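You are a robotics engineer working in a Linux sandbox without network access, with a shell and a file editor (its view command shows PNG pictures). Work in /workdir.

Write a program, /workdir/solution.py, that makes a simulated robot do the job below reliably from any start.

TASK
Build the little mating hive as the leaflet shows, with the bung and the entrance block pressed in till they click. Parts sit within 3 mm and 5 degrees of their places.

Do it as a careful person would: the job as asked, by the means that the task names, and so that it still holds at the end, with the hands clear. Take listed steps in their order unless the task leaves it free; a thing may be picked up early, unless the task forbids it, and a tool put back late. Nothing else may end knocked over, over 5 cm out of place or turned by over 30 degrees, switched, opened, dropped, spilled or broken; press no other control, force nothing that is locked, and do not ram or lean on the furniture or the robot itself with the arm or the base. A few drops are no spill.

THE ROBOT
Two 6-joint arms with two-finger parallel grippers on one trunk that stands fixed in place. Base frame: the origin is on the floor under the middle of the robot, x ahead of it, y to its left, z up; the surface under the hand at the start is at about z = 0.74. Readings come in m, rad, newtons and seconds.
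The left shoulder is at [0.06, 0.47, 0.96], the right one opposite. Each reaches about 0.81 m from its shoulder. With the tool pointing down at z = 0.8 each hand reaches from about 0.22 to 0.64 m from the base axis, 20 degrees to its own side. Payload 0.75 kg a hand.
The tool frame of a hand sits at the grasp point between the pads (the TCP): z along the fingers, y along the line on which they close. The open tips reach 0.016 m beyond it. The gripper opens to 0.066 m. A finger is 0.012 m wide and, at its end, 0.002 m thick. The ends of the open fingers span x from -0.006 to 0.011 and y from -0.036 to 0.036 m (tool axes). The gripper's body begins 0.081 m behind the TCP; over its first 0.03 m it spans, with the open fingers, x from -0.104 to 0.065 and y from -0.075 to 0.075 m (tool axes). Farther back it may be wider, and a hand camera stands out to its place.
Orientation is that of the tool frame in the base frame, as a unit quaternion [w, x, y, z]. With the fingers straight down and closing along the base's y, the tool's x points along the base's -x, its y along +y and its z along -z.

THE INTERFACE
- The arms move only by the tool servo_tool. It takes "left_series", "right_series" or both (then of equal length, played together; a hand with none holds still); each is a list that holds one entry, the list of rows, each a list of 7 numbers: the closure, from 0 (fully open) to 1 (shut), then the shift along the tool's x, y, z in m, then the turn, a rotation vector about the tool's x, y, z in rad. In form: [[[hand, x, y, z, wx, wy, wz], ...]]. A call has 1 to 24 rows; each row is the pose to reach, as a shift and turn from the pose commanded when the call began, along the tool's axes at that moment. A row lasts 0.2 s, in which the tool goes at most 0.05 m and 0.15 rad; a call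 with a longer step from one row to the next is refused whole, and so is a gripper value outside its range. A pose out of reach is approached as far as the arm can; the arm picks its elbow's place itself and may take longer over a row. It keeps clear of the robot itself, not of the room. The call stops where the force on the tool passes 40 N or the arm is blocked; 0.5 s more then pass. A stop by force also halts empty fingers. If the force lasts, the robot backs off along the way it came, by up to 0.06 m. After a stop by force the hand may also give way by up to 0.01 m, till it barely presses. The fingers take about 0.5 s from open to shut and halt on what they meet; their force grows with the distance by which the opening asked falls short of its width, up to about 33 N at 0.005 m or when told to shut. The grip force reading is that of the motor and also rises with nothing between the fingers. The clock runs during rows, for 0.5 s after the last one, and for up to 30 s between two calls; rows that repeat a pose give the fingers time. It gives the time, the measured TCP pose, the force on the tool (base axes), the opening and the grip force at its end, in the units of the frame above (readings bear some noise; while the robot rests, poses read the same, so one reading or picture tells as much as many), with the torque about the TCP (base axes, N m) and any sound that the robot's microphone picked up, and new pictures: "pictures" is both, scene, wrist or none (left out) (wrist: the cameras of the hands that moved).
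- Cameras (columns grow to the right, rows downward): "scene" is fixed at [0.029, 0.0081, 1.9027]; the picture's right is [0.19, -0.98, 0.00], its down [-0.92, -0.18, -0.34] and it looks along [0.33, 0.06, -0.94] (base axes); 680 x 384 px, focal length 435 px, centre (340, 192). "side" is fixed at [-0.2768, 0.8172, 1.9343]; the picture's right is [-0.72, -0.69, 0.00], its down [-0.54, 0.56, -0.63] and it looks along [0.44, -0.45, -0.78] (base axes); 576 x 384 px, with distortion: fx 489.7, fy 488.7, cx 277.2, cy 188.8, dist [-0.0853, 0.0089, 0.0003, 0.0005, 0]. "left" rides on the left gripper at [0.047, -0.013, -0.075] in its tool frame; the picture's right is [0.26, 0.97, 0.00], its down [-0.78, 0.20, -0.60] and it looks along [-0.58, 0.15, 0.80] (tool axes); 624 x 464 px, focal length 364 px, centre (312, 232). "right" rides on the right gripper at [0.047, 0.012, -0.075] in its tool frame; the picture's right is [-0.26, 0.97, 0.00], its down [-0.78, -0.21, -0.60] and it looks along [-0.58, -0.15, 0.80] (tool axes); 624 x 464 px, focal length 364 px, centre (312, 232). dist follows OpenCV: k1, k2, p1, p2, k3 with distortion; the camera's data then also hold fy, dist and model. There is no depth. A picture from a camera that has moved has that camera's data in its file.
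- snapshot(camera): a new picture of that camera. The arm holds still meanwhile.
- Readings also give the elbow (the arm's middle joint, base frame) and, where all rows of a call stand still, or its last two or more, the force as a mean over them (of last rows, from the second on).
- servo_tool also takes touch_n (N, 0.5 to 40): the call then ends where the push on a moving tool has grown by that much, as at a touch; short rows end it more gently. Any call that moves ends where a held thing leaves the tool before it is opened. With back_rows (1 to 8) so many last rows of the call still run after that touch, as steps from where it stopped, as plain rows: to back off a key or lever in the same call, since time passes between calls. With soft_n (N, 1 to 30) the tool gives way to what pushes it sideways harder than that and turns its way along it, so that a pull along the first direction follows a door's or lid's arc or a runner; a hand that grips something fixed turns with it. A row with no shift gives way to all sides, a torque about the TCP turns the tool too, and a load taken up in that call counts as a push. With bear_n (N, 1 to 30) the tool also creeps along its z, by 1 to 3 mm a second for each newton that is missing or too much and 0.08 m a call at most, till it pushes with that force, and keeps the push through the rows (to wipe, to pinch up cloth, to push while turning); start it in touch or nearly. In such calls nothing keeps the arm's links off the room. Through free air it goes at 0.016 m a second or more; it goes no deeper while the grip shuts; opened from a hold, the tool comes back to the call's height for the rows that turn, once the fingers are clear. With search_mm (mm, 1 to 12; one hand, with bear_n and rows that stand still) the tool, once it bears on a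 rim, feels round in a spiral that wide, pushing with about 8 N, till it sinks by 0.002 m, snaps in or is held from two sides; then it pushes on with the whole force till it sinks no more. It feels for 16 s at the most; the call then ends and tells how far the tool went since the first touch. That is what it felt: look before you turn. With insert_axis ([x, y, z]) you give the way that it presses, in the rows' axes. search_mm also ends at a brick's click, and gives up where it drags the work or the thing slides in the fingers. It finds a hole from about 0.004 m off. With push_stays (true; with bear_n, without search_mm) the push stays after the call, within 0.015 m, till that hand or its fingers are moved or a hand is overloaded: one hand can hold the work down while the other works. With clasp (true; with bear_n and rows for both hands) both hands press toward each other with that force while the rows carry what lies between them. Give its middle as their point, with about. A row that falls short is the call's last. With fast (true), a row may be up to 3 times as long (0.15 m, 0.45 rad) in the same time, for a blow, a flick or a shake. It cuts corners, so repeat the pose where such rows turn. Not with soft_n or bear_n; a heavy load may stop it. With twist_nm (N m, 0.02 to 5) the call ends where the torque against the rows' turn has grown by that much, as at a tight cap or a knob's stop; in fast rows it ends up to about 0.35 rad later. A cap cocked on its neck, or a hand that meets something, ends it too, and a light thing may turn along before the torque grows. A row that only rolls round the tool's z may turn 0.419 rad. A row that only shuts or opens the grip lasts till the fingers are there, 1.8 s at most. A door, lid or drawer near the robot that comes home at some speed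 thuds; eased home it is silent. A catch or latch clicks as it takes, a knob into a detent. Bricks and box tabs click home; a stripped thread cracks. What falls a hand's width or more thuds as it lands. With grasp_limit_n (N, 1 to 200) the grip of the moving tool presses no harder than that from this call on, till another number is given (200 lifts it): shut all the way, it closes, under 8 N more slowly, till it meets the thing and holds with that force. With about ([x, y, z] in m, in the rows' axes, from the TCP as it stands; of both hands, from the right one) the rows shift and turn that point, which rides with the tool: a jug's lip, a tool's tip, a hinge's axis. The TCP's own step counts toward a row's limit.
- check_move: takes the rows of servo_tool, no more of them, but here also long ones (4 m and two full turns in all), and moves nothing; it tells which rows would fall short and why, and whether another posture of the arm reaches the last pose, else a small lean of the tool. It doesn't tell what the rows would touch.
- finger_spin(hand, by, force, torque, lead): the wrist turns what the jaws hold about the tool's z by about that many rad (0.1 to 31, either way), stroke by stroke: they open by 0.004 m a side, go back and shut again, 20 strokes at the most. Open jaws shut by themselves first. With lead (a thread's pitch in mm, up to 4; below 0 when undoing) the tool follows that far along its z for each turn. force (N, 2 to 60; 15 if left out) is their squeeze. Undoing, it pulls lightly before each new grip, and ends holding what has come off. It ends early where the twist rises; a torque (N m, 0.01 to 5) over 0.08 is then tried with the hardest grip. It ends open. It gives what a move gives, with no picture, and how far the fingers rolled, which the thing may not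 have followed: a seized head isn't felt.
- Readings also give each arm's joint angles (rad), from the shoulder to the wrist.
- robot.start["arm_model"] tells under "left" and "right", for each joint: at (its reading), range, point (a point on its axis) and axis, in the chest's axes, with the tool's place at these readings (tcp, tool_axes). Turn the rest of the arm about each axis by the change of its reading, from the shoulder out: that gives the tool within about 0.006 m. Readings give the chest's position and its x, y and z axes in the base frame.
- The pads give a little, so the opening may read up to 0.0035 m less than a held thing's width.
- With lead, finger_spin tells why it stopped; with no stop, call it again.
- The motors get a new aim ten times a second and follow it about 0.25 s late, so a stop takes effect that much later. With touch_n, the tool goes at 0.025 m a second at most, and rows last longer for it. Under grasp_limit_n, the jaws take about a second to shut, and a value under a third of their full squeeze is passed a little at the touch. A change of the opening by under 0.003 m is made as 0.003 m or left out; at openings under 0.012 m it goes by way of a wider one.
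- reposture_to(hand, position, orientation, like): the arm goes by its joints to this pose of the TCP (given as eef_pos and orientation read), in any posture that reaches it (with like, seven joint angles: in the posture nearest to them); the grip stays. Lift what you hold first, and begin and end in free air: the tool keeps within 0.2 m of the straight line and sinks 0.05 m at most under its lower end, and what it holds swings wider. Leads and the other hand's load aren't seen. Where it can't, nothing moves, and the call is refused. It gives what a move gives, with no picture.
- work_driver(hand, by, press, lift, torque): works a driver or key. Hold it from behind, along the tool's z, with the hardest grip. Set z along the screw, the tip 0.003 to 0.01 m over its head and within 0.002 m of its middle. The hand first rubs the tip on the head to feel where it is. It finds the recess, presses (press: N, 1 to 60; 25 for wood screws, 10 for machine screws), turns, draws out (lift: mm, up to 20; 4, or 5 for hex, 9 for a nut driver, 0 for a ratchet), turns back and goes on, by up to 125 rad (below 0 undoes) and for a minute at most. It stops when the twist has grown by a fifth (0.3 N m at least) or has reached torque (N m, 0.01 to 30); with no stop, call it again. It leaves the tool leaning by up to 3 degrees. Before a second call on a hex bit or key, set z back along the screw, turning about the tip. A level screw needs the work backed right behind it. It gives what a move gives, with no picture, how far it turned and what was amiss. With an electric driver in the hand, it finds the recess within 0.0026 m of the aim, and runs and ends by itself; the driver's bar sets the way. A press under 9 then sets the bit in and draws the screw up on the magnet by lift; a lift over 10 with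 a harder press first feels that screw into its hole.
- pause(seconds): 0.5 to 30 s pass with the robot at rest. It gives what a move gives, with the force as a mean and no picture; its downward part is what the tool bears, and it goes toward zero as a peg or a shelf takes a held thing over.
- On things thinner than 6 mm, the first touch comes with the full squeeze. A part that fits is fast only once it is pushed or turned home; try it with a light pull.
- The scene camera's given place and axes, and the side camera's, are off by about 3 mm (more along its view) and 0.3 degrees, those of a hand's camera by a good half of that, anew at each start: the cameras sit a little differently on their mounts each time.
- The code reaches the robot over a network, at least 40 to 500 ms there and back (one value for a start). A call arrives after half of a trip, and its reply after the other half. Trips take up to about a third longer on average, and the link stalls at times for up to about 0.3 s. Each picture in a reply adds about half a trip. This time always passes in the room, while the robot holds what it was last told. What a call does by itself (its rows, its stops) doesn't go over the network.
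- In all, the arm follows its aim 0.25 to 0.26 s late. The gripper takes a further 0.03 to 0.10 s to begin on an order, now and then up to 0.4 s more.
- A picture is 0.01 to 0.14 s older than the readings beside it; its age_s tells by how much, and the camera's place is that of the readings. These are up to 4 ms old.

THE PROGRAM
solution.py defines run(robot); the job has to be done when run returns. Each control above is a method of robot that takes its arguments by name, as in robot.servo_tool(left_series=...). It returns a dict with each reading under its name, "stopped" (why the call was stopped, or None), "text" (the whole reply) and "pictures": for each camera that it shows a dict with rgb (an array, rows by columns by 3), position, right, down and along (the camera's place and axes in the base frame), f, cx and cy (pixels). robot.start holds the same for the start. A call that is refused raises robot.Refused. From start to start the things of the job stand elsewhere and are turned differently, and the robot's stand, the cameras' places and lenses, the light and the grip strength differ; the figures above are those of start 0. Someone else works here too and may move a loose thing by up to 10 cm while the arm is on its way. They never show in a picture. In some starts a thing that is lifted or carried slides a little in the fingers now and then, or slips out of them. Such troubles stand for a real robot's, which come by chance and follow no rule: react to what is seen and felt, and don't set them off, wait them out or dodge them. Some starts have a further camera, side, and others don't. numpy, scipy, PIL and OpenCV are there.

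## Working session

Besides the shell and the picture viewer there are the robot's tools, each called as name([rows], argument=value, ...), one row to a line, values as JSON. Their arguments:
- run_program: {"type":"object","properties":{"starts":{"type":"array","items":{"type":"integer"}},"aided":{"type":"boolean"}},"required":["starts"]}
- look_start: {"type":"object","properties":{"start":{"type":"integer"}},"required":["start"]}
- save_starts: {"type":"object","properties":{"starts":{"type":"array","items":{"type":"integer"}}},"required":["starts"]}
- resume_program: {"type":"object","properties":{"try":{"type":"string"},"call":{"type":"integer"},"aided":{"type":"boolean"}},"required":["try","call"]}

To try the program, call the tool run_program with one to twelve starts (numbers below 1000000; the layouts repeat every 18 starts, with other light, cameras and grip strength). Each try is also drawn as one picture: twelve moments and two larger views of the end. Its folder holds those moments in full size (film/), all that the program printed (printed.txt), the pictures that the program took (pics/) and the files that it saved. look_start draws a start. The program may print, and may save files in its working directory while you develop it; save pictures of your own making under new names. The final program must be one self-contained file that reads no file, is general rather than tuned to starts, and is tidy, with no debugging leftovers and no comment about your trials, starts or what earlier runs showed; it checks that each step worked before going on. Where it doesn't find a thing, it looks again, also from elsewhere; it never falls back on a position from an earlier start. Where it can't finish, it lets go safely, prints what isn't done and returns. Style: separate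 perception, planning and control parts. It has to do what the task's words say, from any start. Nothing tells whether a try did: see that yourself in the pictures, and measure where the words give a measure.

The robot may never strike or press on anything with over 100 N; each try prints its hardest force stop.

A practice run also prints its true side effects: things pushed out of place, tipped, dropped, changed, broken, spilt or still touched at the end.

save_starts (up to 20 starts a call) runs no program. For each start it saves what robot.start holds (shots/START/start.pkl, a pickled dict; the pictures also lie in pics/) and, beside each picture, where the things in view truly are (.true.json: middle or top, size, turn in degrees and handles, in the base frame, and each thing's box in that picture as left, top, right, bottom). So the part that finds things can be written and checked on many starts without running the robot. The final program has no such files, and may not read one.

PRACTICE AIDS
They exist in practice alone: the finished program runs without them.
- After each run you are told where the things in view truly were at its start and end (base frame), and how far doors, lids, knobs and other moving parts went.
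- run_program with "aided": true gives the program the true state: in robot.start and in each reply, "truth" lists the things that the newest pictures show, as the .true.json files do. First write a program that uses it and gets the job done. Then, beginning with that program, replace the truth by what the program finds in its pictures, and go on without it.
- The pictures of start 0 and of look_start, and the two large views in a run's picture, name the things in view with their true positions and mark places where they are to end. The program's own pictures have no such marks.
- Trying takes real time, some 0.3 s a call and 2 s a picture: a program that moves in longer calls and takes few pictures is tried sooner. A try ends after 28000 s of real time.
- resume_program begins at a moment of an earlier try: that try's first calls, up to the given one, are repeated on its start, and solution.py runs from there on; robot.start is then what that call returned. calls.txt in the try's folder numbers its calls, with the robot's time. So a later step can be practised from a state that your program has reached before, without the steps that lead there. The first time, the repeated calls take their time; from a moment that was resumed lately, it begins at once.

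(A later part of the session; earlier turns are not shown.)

```bash
cd /workdir; cat dev/src/00*.py dev/src/10_geometry.py dev/src/20_models.py 2>/dev/null
```

```text
"""Builds the little mating hive with two soft arms and their cameras.

The hive floor is drawn to a station near the left arm, which fits every part
in the leaflet's order. The right arm hands it what it cannot reach, watches
each fit from the side and backs the hive while the entrance block is pressed.

Parts of this file: geometry, models, perception, planning, control, the job.
Lengths are metres, except in the shape tables, which are millimetres.
"""
import contextlib
import functools
import heapq
import itertools

import cv2
import numpy as np
from scipy.spatial.transform import Rotation


# ============================================================ geometry

def pose(rotation=None, position=(0, 0, 0)):
    """A 4x4 pose, or a stack of them."""
    rotation = np.eye(3) if rotation is None else np.asarray(rotation)
    position = np.asarray(position, float)
    out = np.zeros(np.broadcast_shapes(rotation.shape[:-2], position.shape[:-1]) + (4, 4))
    out[..., :3, :3], out[..., :3, 3], out[..., 3, 3] = rotation, position, 1
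    return out


def turn(axis, angle):
    """The pose that turns about x, y or z (axis 0, 1 or 2)."""
    i, j = (axis + 1) % 3, (axis + 2) % 3
    out = np.zeros(np.shape(angle) + (4, 4))
    out[..., axis, axis] = out[..., 3, 3] = 1
    out[..., i, i] = out[..., j, j] = np.cos(angle)
    out[..., j, i] = np.sin(angle)
    out[..., i, j] = -np.sin(angle)
    return out


def shift(x=0.0, y=0.0, z=0.0):
    return pose(None, np.stack(np.broadcast_arrays(x, y, z), -1))


def mm(x=0.0, y=0.0, z=0.0):
    return shift(x / 1000, y / 1000, z / 1000)


def inverse(T):
    back = np.swapaxes(T[..., :3, :3], -1, -2)
    return pose(back, -(back @ T[..., :3, 3:])[..., 0])


def apply(T, points):
    return np.asarray(points) @ np.swapaxes(T[..., :3, :3], -1, -2) + T[..., None, :3, 3]


def from_vector(v):
    """The pose given by a shift and a rotation vector."""
    return pose(Rotation.from_rotvec(v[3:]).as_matrix(), v[:3])


def to_vector(T):
    return np.r_[T[:3, 3], Rotation.from_matrix(T[:3, :3]).as_rotvec()]


def difference(goal, now):
    """The shift and rotation vector, in base axes, from one pose to another."""
    return to_vector(pose(goal[:3, :3] @ now[:3, :3].T, goal[:3, 3] - now[:3, 3]))


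def blend(start, end, share):
    step = difference(end, start) * share
    return pose(from_vector(step)[:3, :3] @ start[:3, :3], start[:3, 3] + step[:3])


def line(start, end, step=0.01):
    """Poses from start to end, the start left out."""
    way = difference(end, start)
    count = int(max(np.linalg.norm(way[:3]), 0.15 * np.linalg.norm(way[3:])) / step) + 1
    return np.array([blend(start, end, (k + 1) / count) for k in range(count)])


def adjoint(T):
    """Carries a small motion given in the frame T into T's parent frame."""
    out = np.zeros((6, 6))
    out[:3, :3] = out[3:, 3:] = T[:3, :3]
    out[:3, 3:] = np.cross(T[:3, 3], T[:3, :3].T).T
    return out


def yaw_of(T):
    return np.arctan2(T[..., 1, 0], T[..., 0, 0])


def wrap(angle):
    return (angle + np.pi) % (2 * np.pi) - np.pi


def on_table(x, y, yaw):
    return shift(x, y, TABLE) @ turn(2, yaw)


# ============================================================ models

TABLE = 0.74
HANDS = ('left', 'right')
DOWN = np.diag([-1.0, 1.0, -1.0, 1.0])


class Shape:
    """A part made of boxes and round pieces, with the edges a camera can see.

    boxes: (x0, x1, y0, y1, z0, z1, material); material None cuts away.
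    rounds: (radius, z0, z1) about the z axis.  rings: (x, radius, z) edges.
    bulk: coarser boxes for collision tests, if the boxes are too many.
    spots: (x, y, z, material) colours seen from above, besides those of the boxes' tops.
    """

    PIECE = 12

    def __init__(self, boxes=(), rounds=(), rings=(), bulk=None, spots=(), upright_edges=True):
        spans = np.sort(np.array([b[:6] for b in boxes], float).reshape(-1, 3, 2))
        edges = self._box_edges(spans, [b[6] for b in boxes]) if boxes else []
        edges = [e for e in edges if upright_edges or e[0, 2] == e[1, 2]]
        pieces, owners = [], []
        for number, (a, b) in enumerate(edges):
            cuts = np.linspace(a, b, int(np.ceil(np.linalg.norm(b - a) / self.PIECE)) + 1)
            pieces += zip(cuts[:-1], cuts[1:])
            owners += [number] * (len(cuts) - 1)
        for number, (x, radius, z) in enumerate(rings):
            for k, a in enumerate(np.arange(16) * np.pi / 8):
                middle = np.array([x + radius * np.cos(a), radius * np.sin(a), z])
                half = np.array([-np.sin(a), np.cos(a), 0]) * radius * 0.15
                pieces.append((middle - half, middle + half))
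                owners.append(len(edges) + 4 * number + k // 4)
        self.pieces, self.owners = np.array(pieces) / 1000, np.array(owners)
        self.solids = spans[[b[6] is not None for b in boxes]] / 1000
        self.rounds = np.array(rounds, float).reshape(-1, 3) / 1000
        self.bulk = self.solids if bulk is None else np.sort(np.reshape(bulk, (-1, 3, 2))) / 1000
        self.bounds = np.stack([self.bulk[..., 0].min(0), self.bulk[..., 1].max(0)], -1)
        self.skin = skin(self.bulk)
        spots = list(spots)
        for (xs, ys, zs), box in zip(spans, boxes):
            across = [np.linspace(*s, 2 * int(np.ptp(s) ** 0.5 / 4 + 1) + 1)[1::2] for s in (xs, ys)]
            spots += [(x, y, zs[1], box[6]) for x, y in itertools.product(*across) if box[6]]
        self.spots, self.materials = np.array([s[:3] for s in spots]) / 1000, [s[3] for s in spots]

    @staticmethod
    def _box_edges(spans, materials):
        """Edges of the union of the boxes, and seams between materials."""
        grid = [np.unique(spans[:, a]) for a in range(3)]
        names = [None] + sorted({m for m in materials if m})
        cells = np.zeros([len(g) + 1 for g in grid], int)
        for span, material in zip(spans, materials):
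            where = tuple(slice(*(np.searchsorted(grid[a], span[a]) + 1)) for a in range(3))
            cells[where] = names.index(material)
        edges = []
        for axis in range(3):
            u, v = [k for k in range(3) if k != axis]
            c = cells.transpose(u, v, axis)
            a, b, d, e = c[:-1, :-1], c[1:, :-1], c[1:, 1:], c[:-1, 1:]
            flat = ((a == b) & (d == e)) | ((a == e) & (b == d))
            kind = (~flat & (a * b * d * e == 0)) * (1 + a + 8 * b + 64 * d + 512 * e)
            for i, j in zip(*np.nonzero(kind.any(2))):
                breaks = np.nonzero(np.diff(kind[i, j]))[0]
                for k0, k1 in zip(breaks[:-1], breaks[1:]):
                    if kind[i, j, k0 + 1]:
                        edge = np.zeros((2, 3))
                        edge[:, u], edge[:, v] = grid[u][i], grid[v][j]
                        edge[:, axis] = grid[axis][[k0, k1]]
                        edges.append(edge)
        return edges


def skin(boxes, step=0.024):
    """Points spread over the faces of some boxes."""
    points = []
    for box in boxes:
        axes = [np.linspace(low, high, int((high - low) / step) + 2) for low, high in box]
        grid = np.stack(np.meshgrid(*axes), -1).reshape(-1, 3)
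        points.append(grid[((grid == box[:, 0]) | (grid == box[:, 1])).any(1)])
    return np.concatenate(points)


CORNERS = list(itertools.product((-1, 1), (-1, 1)))


def floor_shape():
    base = [(-125, 125, -78, 78, 0, 15, 'pine'), (-55, 55, -108, -78, 0, 14, 'yellow')]
    post = [(99, 120.1, 51.7, 72.9), (94, 99, 64.9, 72.9), (112.1, 120.1, 46.8, 51.7),
            (94, 101.9, 46.8, 51.7), (94, 99, 51.7, 54.7)]
    posts = [(i * a, i * b, j * c, j * d, 15, 140, 'beech')
             for i, j in CORNERS for a, b, c, d in post]
    bulk = [b[:6] for b in base] + [(i * 94, i * 120, j * 47, j * 73, 15, 140) for i, j in CORNERS]
    return Shape(base + posts, bulk=bulk)


def long_wall_shape(inward, paint, cuts=()):
    y0, y1 = inward * 4.5, inward * 12.5
    teeth = [(-92, -87), (-69.3, -53.9), (-36.3, -20.9), (-3.3, 12.3), (29.8, 40.2), (53.9, 59)]
    boxes = [(-98, 98, -4.5, 4.5, 0, 100, paint), (-92, 59, y0, y1, 72, 84, 'beech')]
    boxes += [(a, b, y0, y1, 84, 89.7, 'beech') for a, b in teeth]
    return Shape(boxes + list(cuts), bulk=[boxes[0][:6], (-92, 59, y0, y1, 72, 90)])


def rack_shape():
    rails = [(-121, 121, y + s * 5.5, y + s * 14.7, 8, 22, 'grey')
             for y in (-56, 0, 56) for s in (-1, 1)]
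    return Shape([(-122, 122, -74, 74, 0, 8, 'grey')] + rails, bulk=[(-122, 122, -74, 74, 0, 22)])


def holder_shape():
    rails = [(-118, 118, s * 47, s * 58, 85, 96, 'grey') for s in (-1, 1)]
    legs = [(i * 107, i * 118, j * 47, j * 58, 6, 85, 'grey') for i, j in CORNERS]
    return Shape([(-118, 118, -58, 58, 0, 6, 'grey')] + rails + legs)


def frame_shape():
    top = (-8, 8, -54, 54, -14, 0, 'beech')
    bars = [(-8, 8, s * 37, s * 44, -90, -14, 'beech') for s in (-1, 1)]
    bars += [(-8, 8, -44, 44, -90, -83, 'beech'), (-1.5, 1.5, -37, 37, -83, -14, 'wax')]
    return Shape([top] + bars, bulk=[top[:6], (-8, 8, -44, 44, -90, -14)])


SHAPES = {
    'floor': floor_shape(),
    'rack': rack_shape(),
    'holder': holder_shape(),
    'back wall': long_wall_shape(-1, 'blue'),
    'front wall': long_wall_shape(1, 'yellow', [(-20.3, 20.3, -4.5, 4.5, 3.2, 13.2, None)]),
    'end wall': Shape([(-51, 51, -4.5, 4.5, 0, 100, 'white')]),
    'block': Shape([(-24, 24, -16, 0, 0, 16, 'red'), (-19.7, 19.7, 0, 9, 4, 12.2, 'pine')]),
    'feeder': Shape([(-20, 20, -44, 44, 0, 80, 'green'), (-17.7, 17.7, -41.7, 41.7, 3, 80, None),
                     (-17, 17, -3, 3, 3, 96, 'green')], upright_edges=False,
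                    spots=[(15 * i, 39 * j, z, 'green') for i, j in CORNERS for z in (0, 80)]),
    'excluder': Shape([(-6, 6, -54, 54, -14, 0, 'white'), (-2, 2, -46, 46, -97, -14, 'steel')]),
    'frame': frame_shape(),
    'crown': Shape([(-111, 111, -45.5, 45.5, 0, 8, 'pine'), (-92.5, 92.5, -64, 64, 0, 8, 'pine'),
                    (-38.5, 38.5, -8.6, 8.6, 8, 22, 'beech')],
                   rings=[(78, 12.4, 8)], spots=[(78, 0, 8, 'shade')]),
    'bung': Shape(rounds=[(15.6, 7.6, 19.4), (13.6, 19.4, 21.4), (11.8, 0, 7.6)],
                  rings=[(0, 13.8, 21.5), (0, 15.75, 19.5), (0, 15.75, 7.5)],
                  bulk=[(-14, 14, -14, 14, 0, 21.5)],
                  spots=[(6 * i, 6 * j, 21.5, 'brown') for i, j in CORNERS]),
    'roof': Shape([(-128.5, 128.5, -81.5, 81.5, 0, 28.7, 'red'),
                   (-109.5, 109.5, -11, 11, 28.7, 46, 'red')]),
}

# The leaflet's steps: name, shape, and place on the floor (x to the right, y to the back).
QUARTER = turn(2, np.pi / 2)
LEAFLET = [
    ('back wall', 'back wall', mm(0, 59.8, 15.8)),
    ('left wall', 'end wall', mm(-107, 0, 15.8) @ QUARTER),
    ('right wall', 'end wall', mm(107, 0, 15.8) @ QUARTER),
    ('front wall', 'front wall', mm(0, -59.8, 15.8)),
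    ('block', 'block', mm(0, -64.3, 15.8)),
    ('feeder', 'feeder', mm(78, 0, 15.8)),
    ('excluder', 'excluder', mm(47, 0, 113.8)),
    ('frame 1', 'frame', mm(-78, 0, 113.8)),
    ('frame 2', 'frame', mm(-45, 0, 113.8)),
    ('frame 3', 'frame', mm(-12, 0, 113.8)),
    ('frame 4', 'frame', mm(21, 0, 113.8)),
    ('crown', 'crown', mm(0, 0, 115.8)),
    ('bung', 'bung', mm(78, 0, 116.5)),
    ('roof', 'roof', mm(0, 0, 122)),
]
PLACES = {name: place for name, _, place in LEAFLET}

# The slots of the two stands in which parts are delivered.
SLOTS = {
    'back wall': ('rack', mm(0, 56, 8)),
    'front wall': ('rack', mm(0, 0, 8)),
    'left wall': ('rack', mm(-68, -56, 8)),
    'right wall': ('rack', mm(68, -56, 8)),
    'excluder': ('holder', mm(94, 0, 110)),
    'frame 1': ('holder', mm(47, 0, 110)),
    'frame 2': ('holder', mm(0, 0, 110)),
    'frame 3': ('holder', mm(-47, 0, 110)),
    'frame 4': ('holder', mm(-94, 0, 110)),
}

# The gripper in its tool frame: a finger is a stack of (z0, z1, x0, x1, thickness).
FULL_OPENING = 0.066
FINGER = np.array([(6, 16, -4, 9, 5), (-4, 6, -9, 12, 8), (-16, -4, -14, 16, 13),
                   (-30, -16, -21, 23, 19), (-52, -30, -30, 31, 25), (-76, -52, -23, 23, 25)]) / 1000
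HAND_BOXES = np.array([(-26, 26, -76, 76, -102, -76), (44, 68, -26, 26, -90, -62),
                       (-108, -45, -30, 30, -138, -93), (-45, 45, -26, 26, -135, -84),
                       (-32, 32, -32, 32, -200, -135)]).reshape(-1, 3, 2) / 1000


def gripper_boxes(opening):
    fingers = [[(x0, x1), sorted((s * opening / 2, s * (opening / 2 + thickness))), (z0, z1)]
               for s in (-1, 1) for z0, z1, x0, x1, thickness in FINGER]
    return np.concatenate([fingers, HAND_BOXES])


class Kinematics:
    """Forward and inverse kinematics of one arm, for single poses or stacks."""

    UPPER, FORE, HAND = (0.0596, 0.3), 0.3, 0.1997
    LOW = np.array([-2.9, -1.7, 0.3, -2.85, 0.05, -2.85])
    HIGH = np.array([2.9, 1.15, 2.95, 2.85, 2.1, 2.85])

    def __init__(self, hand):
        self.sign = -1 if hand == 'left' else 1
        self.shoulder = np.array([0.06, -0.47 * self.sign, 0.96])

    def frames(self, q):
        """The frames of the six joints and of the tool."""
        q = np.moveaxis(np.asarray(q, float), -1, 0)
        links = [turn(2, self.sign * q[0]), turn(1, q[1]),
                 shift(self.UPPER[0], 0, self.UPPER[1]) @ turn(1, q[2]), turn(2, self.sign * q[3]),
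                 shift(z=self.FORE) @ turn(1, q[4]), turn(2, self.sign * q[5]), shift(z=self.HAND)]
        return list(itertools.accumulate(links, np.matmul, initial=shift(*self.shoulder)))[1:]

    def forward(self, q):
        return self.frames(q)[-1]

    def jacobian(self, q, at=None):
        """The motion of a point on the hand, the TCP if left out, for each joint."""
        frames = self.frames(q)
        at = frames[-1][:3, 3] if at is None else at
        axes = [f[:3, k] * (self.sign if k == 2 else 1) for f, k in zip(frames, (2, 1, 1, 2, 1, 2))]
        return np.array([np.r_[np.cross(a, at - f[:3, 3]), a] for a, f in zip(axes, frames)]).T

    def inverse(self, T):
        """Joint angles for tool poses; NaN where the arm doesn't reach."""
        x, y, z = np.moveaxis(T[..., :3, 3] - self.HAND * T[..., :3, 2] - self.shoulder, -1, 0)
        upper, bend = np.hypot(*self.UPPER), np.arctan2(*self.UPPER)
        cosine = (x * x + y * y + z * z - upper ** 2 - self.FORE ** 2) / (2 * upper * self.FORE)
        elbow = np.arccos(np.clip(cosine, -1, 1))
        lift = np.arctan2(np.hypot(x, y), z) - np.arctan2(self.FORE * np.sin(elbow),
                                                          upper + self.FORE * np.cos(elbow))
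        waist = np.arctan2(y, x)
        M = np.swapaxes(turn(2, waist) @ turn(1, lift + elbow), -1, -2) @ T
        q = np.stack([self.sign * waist, lift - bend, elbow + bend,
                      self.sign * np.arctan2(M[..., 1, 2], M[..., 0, 2]),
                      np.arccos(np.clip(M[..., 2, 2], -1, 1)),
                      self.sign * np.arctan2(M[..., 2, 1], -M[..., 2, 0])], -1)
        return np.where(((q > self.LOW) & (q < self.HIGH)).all(-1, keepdims=True), q, np.nan)
```

```bash
cd /workdir; cat dev/src/30_perception.py dev/src/35_survey.py
```

```text
# ============================================================ perception

class Thing:
    """A part or stand. It rests on the table (parent None), on a thing, or in a hand."""

    def __init__(self, name, kind, states):
        self.name, self.kind, self.shape, self.states = name, kind, SHAPES[kind], states
        self.parent = self.local = self.last_seen = None
        self.clicked, self.watched_from = False, []


class Hand:
    """An arm as the cameras know it.

    Its true joint angles are the readings plus a lasting offset and a part
    that drifts with the posture; its camera sits slightly off its mount.
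    """

    def __init__(self, name, offset, drift, mount):
        self.name, self.kin = name, Kinematics(name)
        self.offset, self.drift, self.mount = offset, drift, mount
        self.q = self.q_seen = self.camera = None
        self.opening = FULL_OPENING


class Picture:
    def __init__(self, data, hand=None):
        self.hand, self.rgb, self.focal = hand, data['rgb'], data['f']
        axes = Rotation.from_matrix(np.array([data['right'], data['down'], data['along']]).T)
        self.given = pose(axes.as_matrix(), data['position'])
        self.centre = np.array([data['cx'], data['cy']]) - 0.5
        self.size = np.array(self.rgb.shape[1::-1])
        image = cv2.GaussianBlur(self.rgb.astype('f4'), (0, 0), 0.6)
        self.image = 2 * image - image.mean(2, keepdims=True)

    def project(self, camera, points):
        seen = apply(inverse(camera), points)
        return seen[..., :2] / np.maximum(seen[..., 2:], 1e-3) * self.focal + self.centre, seen

    def edge_peaks(self, pixels, halves, reach, count):
        """The strongest edges across each piece of outline: normals, distances, strengths."""
        normals = halves[:, ::-1] * [-1, 1] / np.linalg.norm(halves, axis=1)[:, None]
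        steps = np.arange(-reach - 1.5, reach + 1.6, 0.5)
        grid = (pixels[:, None, None] + np.linspace(-1, 1, 5)[:, None, None] * halves[:, None, None]
                + steps[:, None] * normals[:, None, None]).reshape(-1, len(steps), 2).astype('f4')
        strips = cv2.remap(self.image, grid, None, cv2.INTER_CUBIC, borderMode=cv2.BORDER_REPLICATE)
        strips = strips.reshape(len(pixels), 5, len(steps), 3)
        slopes = strips[:, :, 2:] - strips[:, :, :-2]
        slope = np.linalg.norm(slopes.mean(1), axis=2)
        level = slope / (np.linalg.norm(slopes, axis=3).mean(1) + 1e-3)
        before, here, after = slope[:, :-2], slope[:, 1:-1], slope[:, 2:]
        strength = (here > before) * (here >= after) * here ** 2 / (here ** 2 + 25) * level[:, 1:-1] ** 4
        where = steps[2:-2] + 0.25 * (before - after) / np.minimum(before - 2 * here + after, -1e-6)
        best = np.argsort(-strength * (1 - 0.5 * np.abs(steps[2:-2]) / reach), axis=1)[:, :count]
        return normals, np.take_along_axis(where, best, 1), np.take_along_axis(strength, best, 1)


def crosses_boxes(eye, rays, boxes):
    """For each ray from the eye: does it pass through one of the boxes before its end?"""
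    t = (boxes - eye[:, None])[None] / np.where(np.abs(rays) < 1e-9, 1e-9, rays)[:, None, :, None]
    enter = np.minimum(t[..., 0], t[..., 1]).max(2)
    leave = np.maximum(t[..., 0], t[..., 1]).min(2)
    return ((enter < leave) & (enter < 1) & (leave > 0)).any(1)


def crosses_rounds(eye, rays, rounds):
    hit = np.zeros(len(rays), bool)
    a, b = (rays[:, :2] ** 2).sum(1), rays[:, :2] @ eye[:2]
    for radius, *heights in rounds:
        root = np.sqrt(np.maximum(b * b - a * (eye[:2] @ eye[:2] - radius ** 2), 0))
        t = np.sort((heights - eye[2]) / (rays[:, 2:] + 1e-9))
        enter = np.maximum((-b - root) / a, t[:, 0])
        hit |= (enter < np.minimum((root - b) / a, t[:, 1])) & (enter < 1)
    return hit


class World:
    """One Kalman filter over the poses of all things and the errors of both arms."""

    OFFSET = np.array([0.02, 0.015, 0.02, 0.035, 0.025, 0.04])
    DRIFT = np.array([0.002, 0.003, 0.004, 0.004, 0.005, 0.004])
    MOUNT = np.array([0.0015, 0.0015, 0.002, 0.003, 0.003, 0.003])

    def __init__(self):
        blocks = (slice(k, k + 6) for k in itertools.count(0, 6))
        kinds = [(k, k) for k in ('floor', 'rack', 'holder')] + [step[:2] for step in LEAFLET]
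        self.things = {name: Thing(name, kind, next(blocks)) for name, kind in kinds}
        self.hands = {name: Hand(name, *itertools.islice(blocks, 3)) for name in HANDS}
        self.x = np.zeros(next(blocks).start)
        self.P = np.zeros((len(self.x), len(self.x)))
        self.random = np.random.default_rng(0)
        self.keep_out, self.front_edge, self.left_edge = [], None, None
        for hand in self.hands.values():
            for states, spread in ((hand.offset, self.OFFSET), (hand.drift, self.DRIFT),
                                   (hand.mount, self.MOUNT)):
                self.P[states, states] = np.diag(spread ** 2)

    def __getitem__(self, name):
        return self.things[name]

    def other(self, hand):
        return self.hands[HANDS[1 - HANDS.index(hand.name)]]

    def known(self):
        return [thing for thing in self.things.values() if thing.local is not None]

    def lying(self):
        return [thing for thing in self.known() if thing.parent is None]

    def riders(self, body):
        """Everything that rests on a thing or is held in a hand."""
        near = [thing for thing in self.known() if thing.parent is body]
        return near + [rider for thing in near for rider in self.riders(thing)]

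    @staticmethod
    def base(thing):
        """The thing that carries a thing, or the thing itself."""
        return thing.parent if isinstance(thing.parent, Thing) else thing

    def correction(self, hand, x=None):
        x = self.x if x is None else x
        return x[hand.offset] + x[hand.drift]

    def joints(self, hand, x=None):
        return hand.q + self.correction(hand, x)

    def pose(self, body, x=None):
        x = self.x if x is None else x
        if body is None:
            return np.eye(4)
        if isinstance(body, Hand):
            return body.kin.forward(self.joints(body, x))
        return self.pose(body.parent, x) @ body.local @ from_vector(x[body.states])

    def relative(self, body, frame):
        return inverse(self.pose(frame)) @ self.pose(body)

    def camera(self, picture, x=None):
        x, hand = self.x if x is None else x, picture.hand
        if hand is None:
            return picture.given
        return self.pose(hand, x) @ hand.camera @ from_vector(x[hand.mount])

    def put(self, thing, parent, local, spread, about=np.eye(4)):
        """Starts afresh on a thing's pose; the spread is meant in its frame `about`."""
        thing.parent, thing.local = parent, local
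        self.x[thing.states] = self.P[thing.states] = self.P[:, thing.states] = 0
        self.doubt(thing, spread, about)

    def forget(self, thing):
        if thing.local is not None and self.base(thing).local is not None:
            thing.last_seen = self.pose(thing)
        thing.parent = thing.local = None

    def doubt(self, thing, spread, about=np.eye(4)):
        root = adjoint(about) * spread
        self.P[thing.states, thing.states] += root @ root.T

    def age(self, hand):
        """Lets the drifting part of an arm's error change with the way it has gone."""
        if hand.q_seen is not None:
            keep = np.exp(-np.linalg.norm(hand.q - hand.q_seen) / 2)
            self.x[hand.drift] *= keep
            self.P[hand.drift] *= keep
            self.P[:, hand.drift] *= keep
            self.P[hand.drift, hand.drift] += np.diag((1 - keep ** 2) * self.DRIFT ** 2 + 0.0004 ** 2)
        hand.q_seen = hand.q

    def _motion(self, body, x):
        """How each state moves a body: a 6 x N matrix of small motions in the base frame."""
        if isinstance(body, Thing):
            motion = self._motion(body.parent, x)
            motion[:, body.states] = adjoint(self.pose(body, x))
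            return motion
        motion = np.zeros((6, len(x)))
        if body is not None:
            jacobian = body.kin.jacobian(self.joints(body, x), np.zeros(3))
            motion[:, body.offset] = motion[:, body.drift] = jacobian
        return motion

    def hidden(self, eye, points, x):
        hidden = np.zeros(len(points), bool)
        for body in self.known() + list(self.hands.values()):
            back = inverse(self.pose(body, x))
            start = apply(back, [eye])[0]
            rays = apply(back, points) - start
            if isinstance(body, Hand):
                boxes = gripper_boxes(body.opening) + np.array([0.002, 0.0005, 0.002])[:, None] * [-1, 1]
                boxes = boxes[((start < boxes[..., 0]) | (start > boxes[..., 1])).any(1)]
                hidden |= crosses_boxes(start, rays, boxes)
                continue
            near = ~hidden & crosses_boxes(start, rays, body.shape.bounds[None] + [-0.002, 0.002])
            if near.any():
                hidden[near] = (crosses_boxes(start, rays[near], body.shape.solids + [8e-5, -8e-5])
                                | crosses_rounds(start, rays[near], body.shape.rounds))
        return hidden

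    def outline(self, thing, picture, x):
        """The visible pieces of a thing's edges: middles, half lengths, and their edges' numbers."""
        camera = self.camera(picture, x)
        ends = apply(self.pose(thing, x), thing.shape.pieces)
        pixels, seen = picture.project(camera, ends)
        length = np.linalg.norm(pixels[:, 1] - pixels[:, 0], axis=1) * (seen[..., 2].min(1) > 0.02)
        counts = np.clip(np.round(length / 14), length > 2.5, 6).astype(int)
        piece = np.repeat(np.arange(len(ends)), counts)
        share = (np.arange(len(piece)) - (np.cumsum(counts) - counts)[piece] + 0.5) / counts[piece]
        along = ends[piece, 1] - ends[piece, 0]
        middles, halves = ends[piece, 0] + along * share[:, None], along * 0.35 / counts[piece, None]
        pixels = picture.project(camera, middles)[0]
        keep = ((pixels > 4) & (pixels < picture.size - 5)).all(1)
        if keep.any():
            tips = np.concatenate([(middles + halves)[keep], (middles - halves)[keep]])
            keep[keep] = ~self.hidden(camera[:3, 3], tips, x).reshape(2, -1).any(0)
        return middles[keep], halves[keep], thing.shape.owners[piece[keep]]

    def _measure(self, things, pictures, x, reach, count):
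        """Edges found near the outlines at the state x, and how the states move the outlines."""
        rows = []
        for picture in pictures:
            camera = self.camera(picture, x)
            own = self._motion(picture.hand, x)
            if picture.hand:
                own[:, picture.hand.mount] = adjoint(camera)
            for number, thing in enumerate(things):
                middles, halves, owners = self.outline(thing, picture, x)
                if not len(middles):
                    continue
                pixels, seen = picture.project(camera, middles)
                tangents = picture.project(camera, middles + halves)[0] - pixels
                normals, where, strength = picture.edge_peaks(pixels, tangents, reach, count)
                pull = np.c_[normals, -(normals * seen[:, :2]).sum(1) / seen[:, 2]]
                pull = pull * picture.focal / seen[:, 2:] @ camera[:3, :3].T
                slopes = np.c_[pull, np.cross(middles, pull)] @ (self._motion(thing, x) - own)
                weight = 1 / (1 + np.bincount(owners)[owners] / 6)
                rows.append((slopes, where, strength, weight, np.full(len(middles), number)))
        return [np.concatenate(column) for column in zip(*rows)]

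    def fit(self, things, pictures):
        """Fits the things' edges to the pictures and returns how much speaks for the fit, or 0.

        Many guesses drawn from the filter's doubt are improved side by side; the filter
        takes up the best one if it is plausible and matches well.
        """
        values, vectors = np.linalg.eigh(self.P)
        root = vectors[:, values > 1e-13] * np.sqrt(values[values > 1e-13])
        z = np.zeros(root.shape[1])
        reach = 4
        for stage in range(5):
            data = self._measure(things, pictures, self.x + root @ z, reach, 2 + reach // 4)
            if not data or len(data[0]) < 10:
                return 0.0
            slopes, where, strength, weight, number = data
            slopes = slopes @ root
            if stage == 0:
                doubt = np.percentile(np.linalg.norm(slopes, axis=1), 75)
                reach = int(np.clip(2.5 * doubt + 4, 4, 45))
                if reach > 6:
                    continue
            gains, basis = np.linalg.eigh(slopes.T @ (slopes * weight[:, None]))
            basis = basis[:, gains > 0.02][:, -24:]
            guesses = (z @ basis)[None]
            if stage < 2 and reach > 4:
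                drawn = self.random.normal(size=(4 * reach, basis.shape[1]))
                guesses = np.r_[guesses, drawn]
            best, information, hits = settle(slopes @ basis, where + (slopes @ z)[:, None], strength,
                                              weight, guesses, min(reach / 4, 4))
            moved = np.percentile(np.abs(slopes @ (basis @ best - z)), 90)
            z, reach = basis @ best, 8 if moved > 4 else 4
            if moved < 0.5:
                break
        if not self._convinces(things, best, hits, weight, number):
            return 0.0
        spread = root @ basis
        self.x = self.x + root @ z
        self.P = self.P - spread @ (np.eye(len(best)) - np.linalg.inv(information)) @ spread.T
        return (2 * hits - 1) @ weight

    def _convinces(self, things, step, hits, weight, number):
        """Whether a fit lays enough of all the edges, and of the first thing's, on edges in the pictures."""
        def share(members):
            part = weight * np.array([thing in members for thing in things])[number]
            return hits @ part / (part.sum() + 0.3)

        shares = share(things), max(share(things[:1]), share(things[:1] + self.riders(things[0])))
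        return min(shares) > 0.62 and max(shares) > 0.69 and step @ step < 25 + 3 * len(step)

    def search(self, things, pictures, parent, guesses, spread, about=np.eye(4)):
        """Tries the first of the things at several poses and keeps the best fit, if there is one."""
        thing = things[0]
        start = best = 0.0, self.x, self.P, thing.parent, thing.local
        for local in guesses:
            self.x, self.P = start[1].copy(), start[2].copy()
            self.put(thing, parent, local, spread, about)
            match = self.fit(things, pictures)
            if match > best[0]:
                best = match, self.x, self.P, parent, local
        match, self.x, self.P, thing.parent, thing.local = best
        return match


def settle(slopes, where, strength, weight, guesses, blur, noise=0.35):
    """Draws each guess toward the edges near it, ever more narrowly, and keeps the best.

    The guesses are in units of their prior spread. Returns the best one, its
    information matrix, and how well it lays each piece of outline on an edge.
    """
    unit = np.eye(slopes.shape[1])
    outer = (slopes[:, :, None] * slopes[:, None]).reshape(len(slopes), -1)
    for width in np.r_[np.geomspace(max(blur, 1), 0.5, 7), 0.5, 0.5]:
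        near = strength * np.exp(-0.5 * ((where - (guesses @ slopes.T)[..., None]) / width) ** 2)
        total = near.sum(2)
        share = weight / (total + 0.15) / max(noise, 0.7 * width) ** 2
        score = np.log1p(total / 0.15) @ weight - 0.5 * (guesses ** 2).sum(1)
        information = ((total * share) @ outer).reshape(-1, *unit.shape) + unit
        pull = ((near * where).sum(2) * share) @ slopes
        order = np.argsort(-score)[:max(1, int(0.7 * len(score)))]
        guesses = np.linalg.solve(information[order], pull[order, :, None])[..., 0]
    best = order[0]
    return guesses[0], information[best], np.minimum(2 * total[best], 1)


# Each material's red, green and blue as a multiple of the table's.
COLOURS = {'pine': (1.18, 1.21, 1.17), 'beech': (1.41, 1.47, 1.5), 'yellow': (1.27, 1.38, 0.89),
           'red': (0.99, 0.68, 0.77), 'green': (0.34, 0.67, 0.53), 'blue': (0.79, 1.14, 1.51),
           'white': (1.44, 1.74, 2.08), 'brown': (0.69, 0.66, 0.76), 'shade': (0.77, 0.77, 0.8),
           'grey': (1.09, 1.16, 1.24)}


def tones(rgb):
    """Brightness, redness and yellowness on a log scale."""
    axes = np.array([(1 / 3, 1 / 3, 1 / 3), (3, -3, 0), (0, 3, -3)], 'f4')
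    return np.log(np.minimum(rgb, 255, dtype='f4') + 10) @ axes.T


class Template:
    """What shows of a thing and its riders from above: spots of colour and level edges."""

    def __init__(self, world, thing):
        self.rest = shift(z=-thing.shape.bounds[2, 0])
        group = [(part.shape, self.rest @ world.relative(part, thing)) for part in [thing] + world.riders(thing)]

        def shows(points, covers):
            clear, eye = np.ones(len(points), bool), np.array([0, 0, 50.0])
            for shape, at in covers:
                clear &= ~crosses_boxes(eye, apply(inverse(at), points) - eye, shape.solids + [5e-4, -5e-4])
            return clear

        spots = np.concatenate([apply(at, shape.spots) for shape, at in group])
        materials = np.concatenate([shape.materials for shape, _ in group])
        keep = shows(spots, group[1:]) & np.isin(materials, list(COLOURS))
        self.spots, self.materials = spots[keep], materials[keep]
        kinds, index, counts = np.unique(self.materials, return_inverse=True, return_counts=True)
        self.weights = 1 / counts[index] / len(kinds)

        ends = np.concatenate([apply(at, shape.pieces) for shape, at in group])
        middles, along = ends.mean(1), ends[:, 1] - ends[:, 0]
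        on_top = np.abs(middles[:, 2:] - self.spots[:, 2]).min(1) < 0.003
        lengths = np.cumsum(np.hypot(*along.T[:2]) * on_top * shows(middles, group))
        chosen = np.searchsorted(lengths, (np.arange(96) + 0.5) / 96 * lengths[-1])
        self.edges, self.headings = middles[chosen], np.arctan2(*along[chosen].T[1::-1])
        self.radius = np.hypot(*self.edges.T[:2]).max()


class Survey:
    """A picture laid out over the table's plan, to find things wherever they lie."""

    CELL, BORDER = 0.003, 56
    ZONE = np.array([(0.2, 0.74), (-0.46, 0.68)])

    def __init__(self, picture, camera):
        self.picture, self.camera = picture, camera
        self.xs, self.ys = (np.arange(low / self.CELL - self.BORDER, high / self.CELL + self.BORDER) * self.CELL
                            for low, high in self.ZONE)
        self.inner = (slice(self.BORDER, -self.BORDER),) * 2
        self.image = picture.rgb.astype('f4')
        coarser = self.CELL * picture.focal / (camera[2, 3] - TABLE)
        if coarser > 1.5:
            self.image = cv2.GaussianBlur(self.image, (0, 0), 0.4 * coarser)
        self.maps = {}
        colours, seen = self._layer(0.0)
        middle = (slice(self.BORDER + 40, -self.BORDER - 10), slice(self.BORDER + 30, -self.BORDER - 20))
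        self.table = np.median(colours[middle][seen[middle]] if seen[middle].any() else colours[0], axis=0)

    def _layer(self, height):
        grid = np.stack(np.broadcast_arrays(self.xs[:, None], self.ys, TABLE + height), -1)
        pixels = self.picture.project(self.camera, grid)[0].astype('f4')
        seen = ((pixels > 1) & (pixels < self.picture.size - 2)).all(-1)
        return cv2.remap(self.image, np.clip(pixels, -9, 9999), None, cv2.INTER_LINEAR), seen

    def _map(self, height, material=None):
        """How like a material each cell is; with none, its edge's doubled heading as a complex number."""
        key = round(height / 0.004), material
        if key not in self.maps:
            colours, seen = self._layer(0.004 * key[0])
            colours = tones(colours)
            if material:
                colour = tones((self.table + 10) * COLOURS[material] - 10)
                spread = 0.3 * ((colour - tones(self.table)) ** 2).sum() + 0.02
                values = np.exp(-((colours - colour) ** 2).sum(-1) / spread)
            else:
                gx, gy = (cv2.Sobel(colours, -1, *order, scale=1 / 4) for order in ((0, 1), (1, 0)))
                values = ((gy - 1j * gx) ** 2).sum(-1) / ((gx ** 2 + gy ** 2).sum(-1) + 0.025)
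            self.maps[key] = values * seen
        return self.maps[key]

    def table_edges(self, near, left):
        """The table's front x and left y, looking outward from those that it is known to reach."""
        colours, seen = self._layer(0.0)
        unlike = np.linalg.norm(tones(colours) - tones(self.table), axis=2) + ~seen
        i, j = np.searchsorted(self.xs, near), np.searchsorted(self.ys, left)
        edges = []
        for lines in (unlike[i::-1, self.BORDER + 20:j], unlike[i:i + 70, j:].T):
            off = np.percentile(lines, 35, axis=1) > 0.24
            edges.append(self.CELL * max(np.argmax(np.r_[off[:-2] & off[1:-1] & off[2:], True]) - 2, 0))
        return near - edges[0], left + edges[1]

    def find(self, template, allowed):
        """The best score and pose for a template, its origin where `allowed(points)` says it may be."""
        places = np.stack(np.broadcast_arrays(self.xs[:, None], self.ys, TABLE), -1)[self.inner]
        free = allowed(places)
        if not free.any():
            return -np.inf, None
        left, top, columns, rows = cv2.boundingRect(free.astype('u1'))
        window = np.s_[top:top + rows, left:left + columns]
        places, barred = places[window], np.where(free[window], 0, -9).astype('f4')
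        spots = [self._map(z, m) * np.float32(0.5 * w)
                 for z, m, w in zip(template.spots[:, 2], template.materials, template.weights)]
        edges = [self._map(z) for z in template.edges[:, 2]]
        best, corner = (-np.inf, None), np.add((top, left), self.BORDER)
        for yaw in np.linspace(-np.pi, np.pi, int(max(1200 * template.radius, 48)), endpoint=False):
            cells = [np.round(apply(turn(2, yaw), points)[:, :2] / self.CELL).astype(int) + corner
                     for points in (template.spots, template.edges)]
            score = barred.copy()
            for values, (i, j) in zip(spots, cells[0]):
                score += values[i:i + rows, j:j + columns]
            a, b = np.nonzero(score > max(0.6 * score.max(), best[0] - 0.5))
            score = score[a, b]
            for values, (i, j), heading in zip(edges, cells[1], template.headings):
                score += 0.5 / len(edges) * (values[a + i, b + j] * np.exp(-2j * (heading + yaw))).real
            if len(score) and score.max() > best[0]:
                best = score.max(), on_table(*places[a, b][score.argmax(), :2], yaw) @ template.rest
        return best
```

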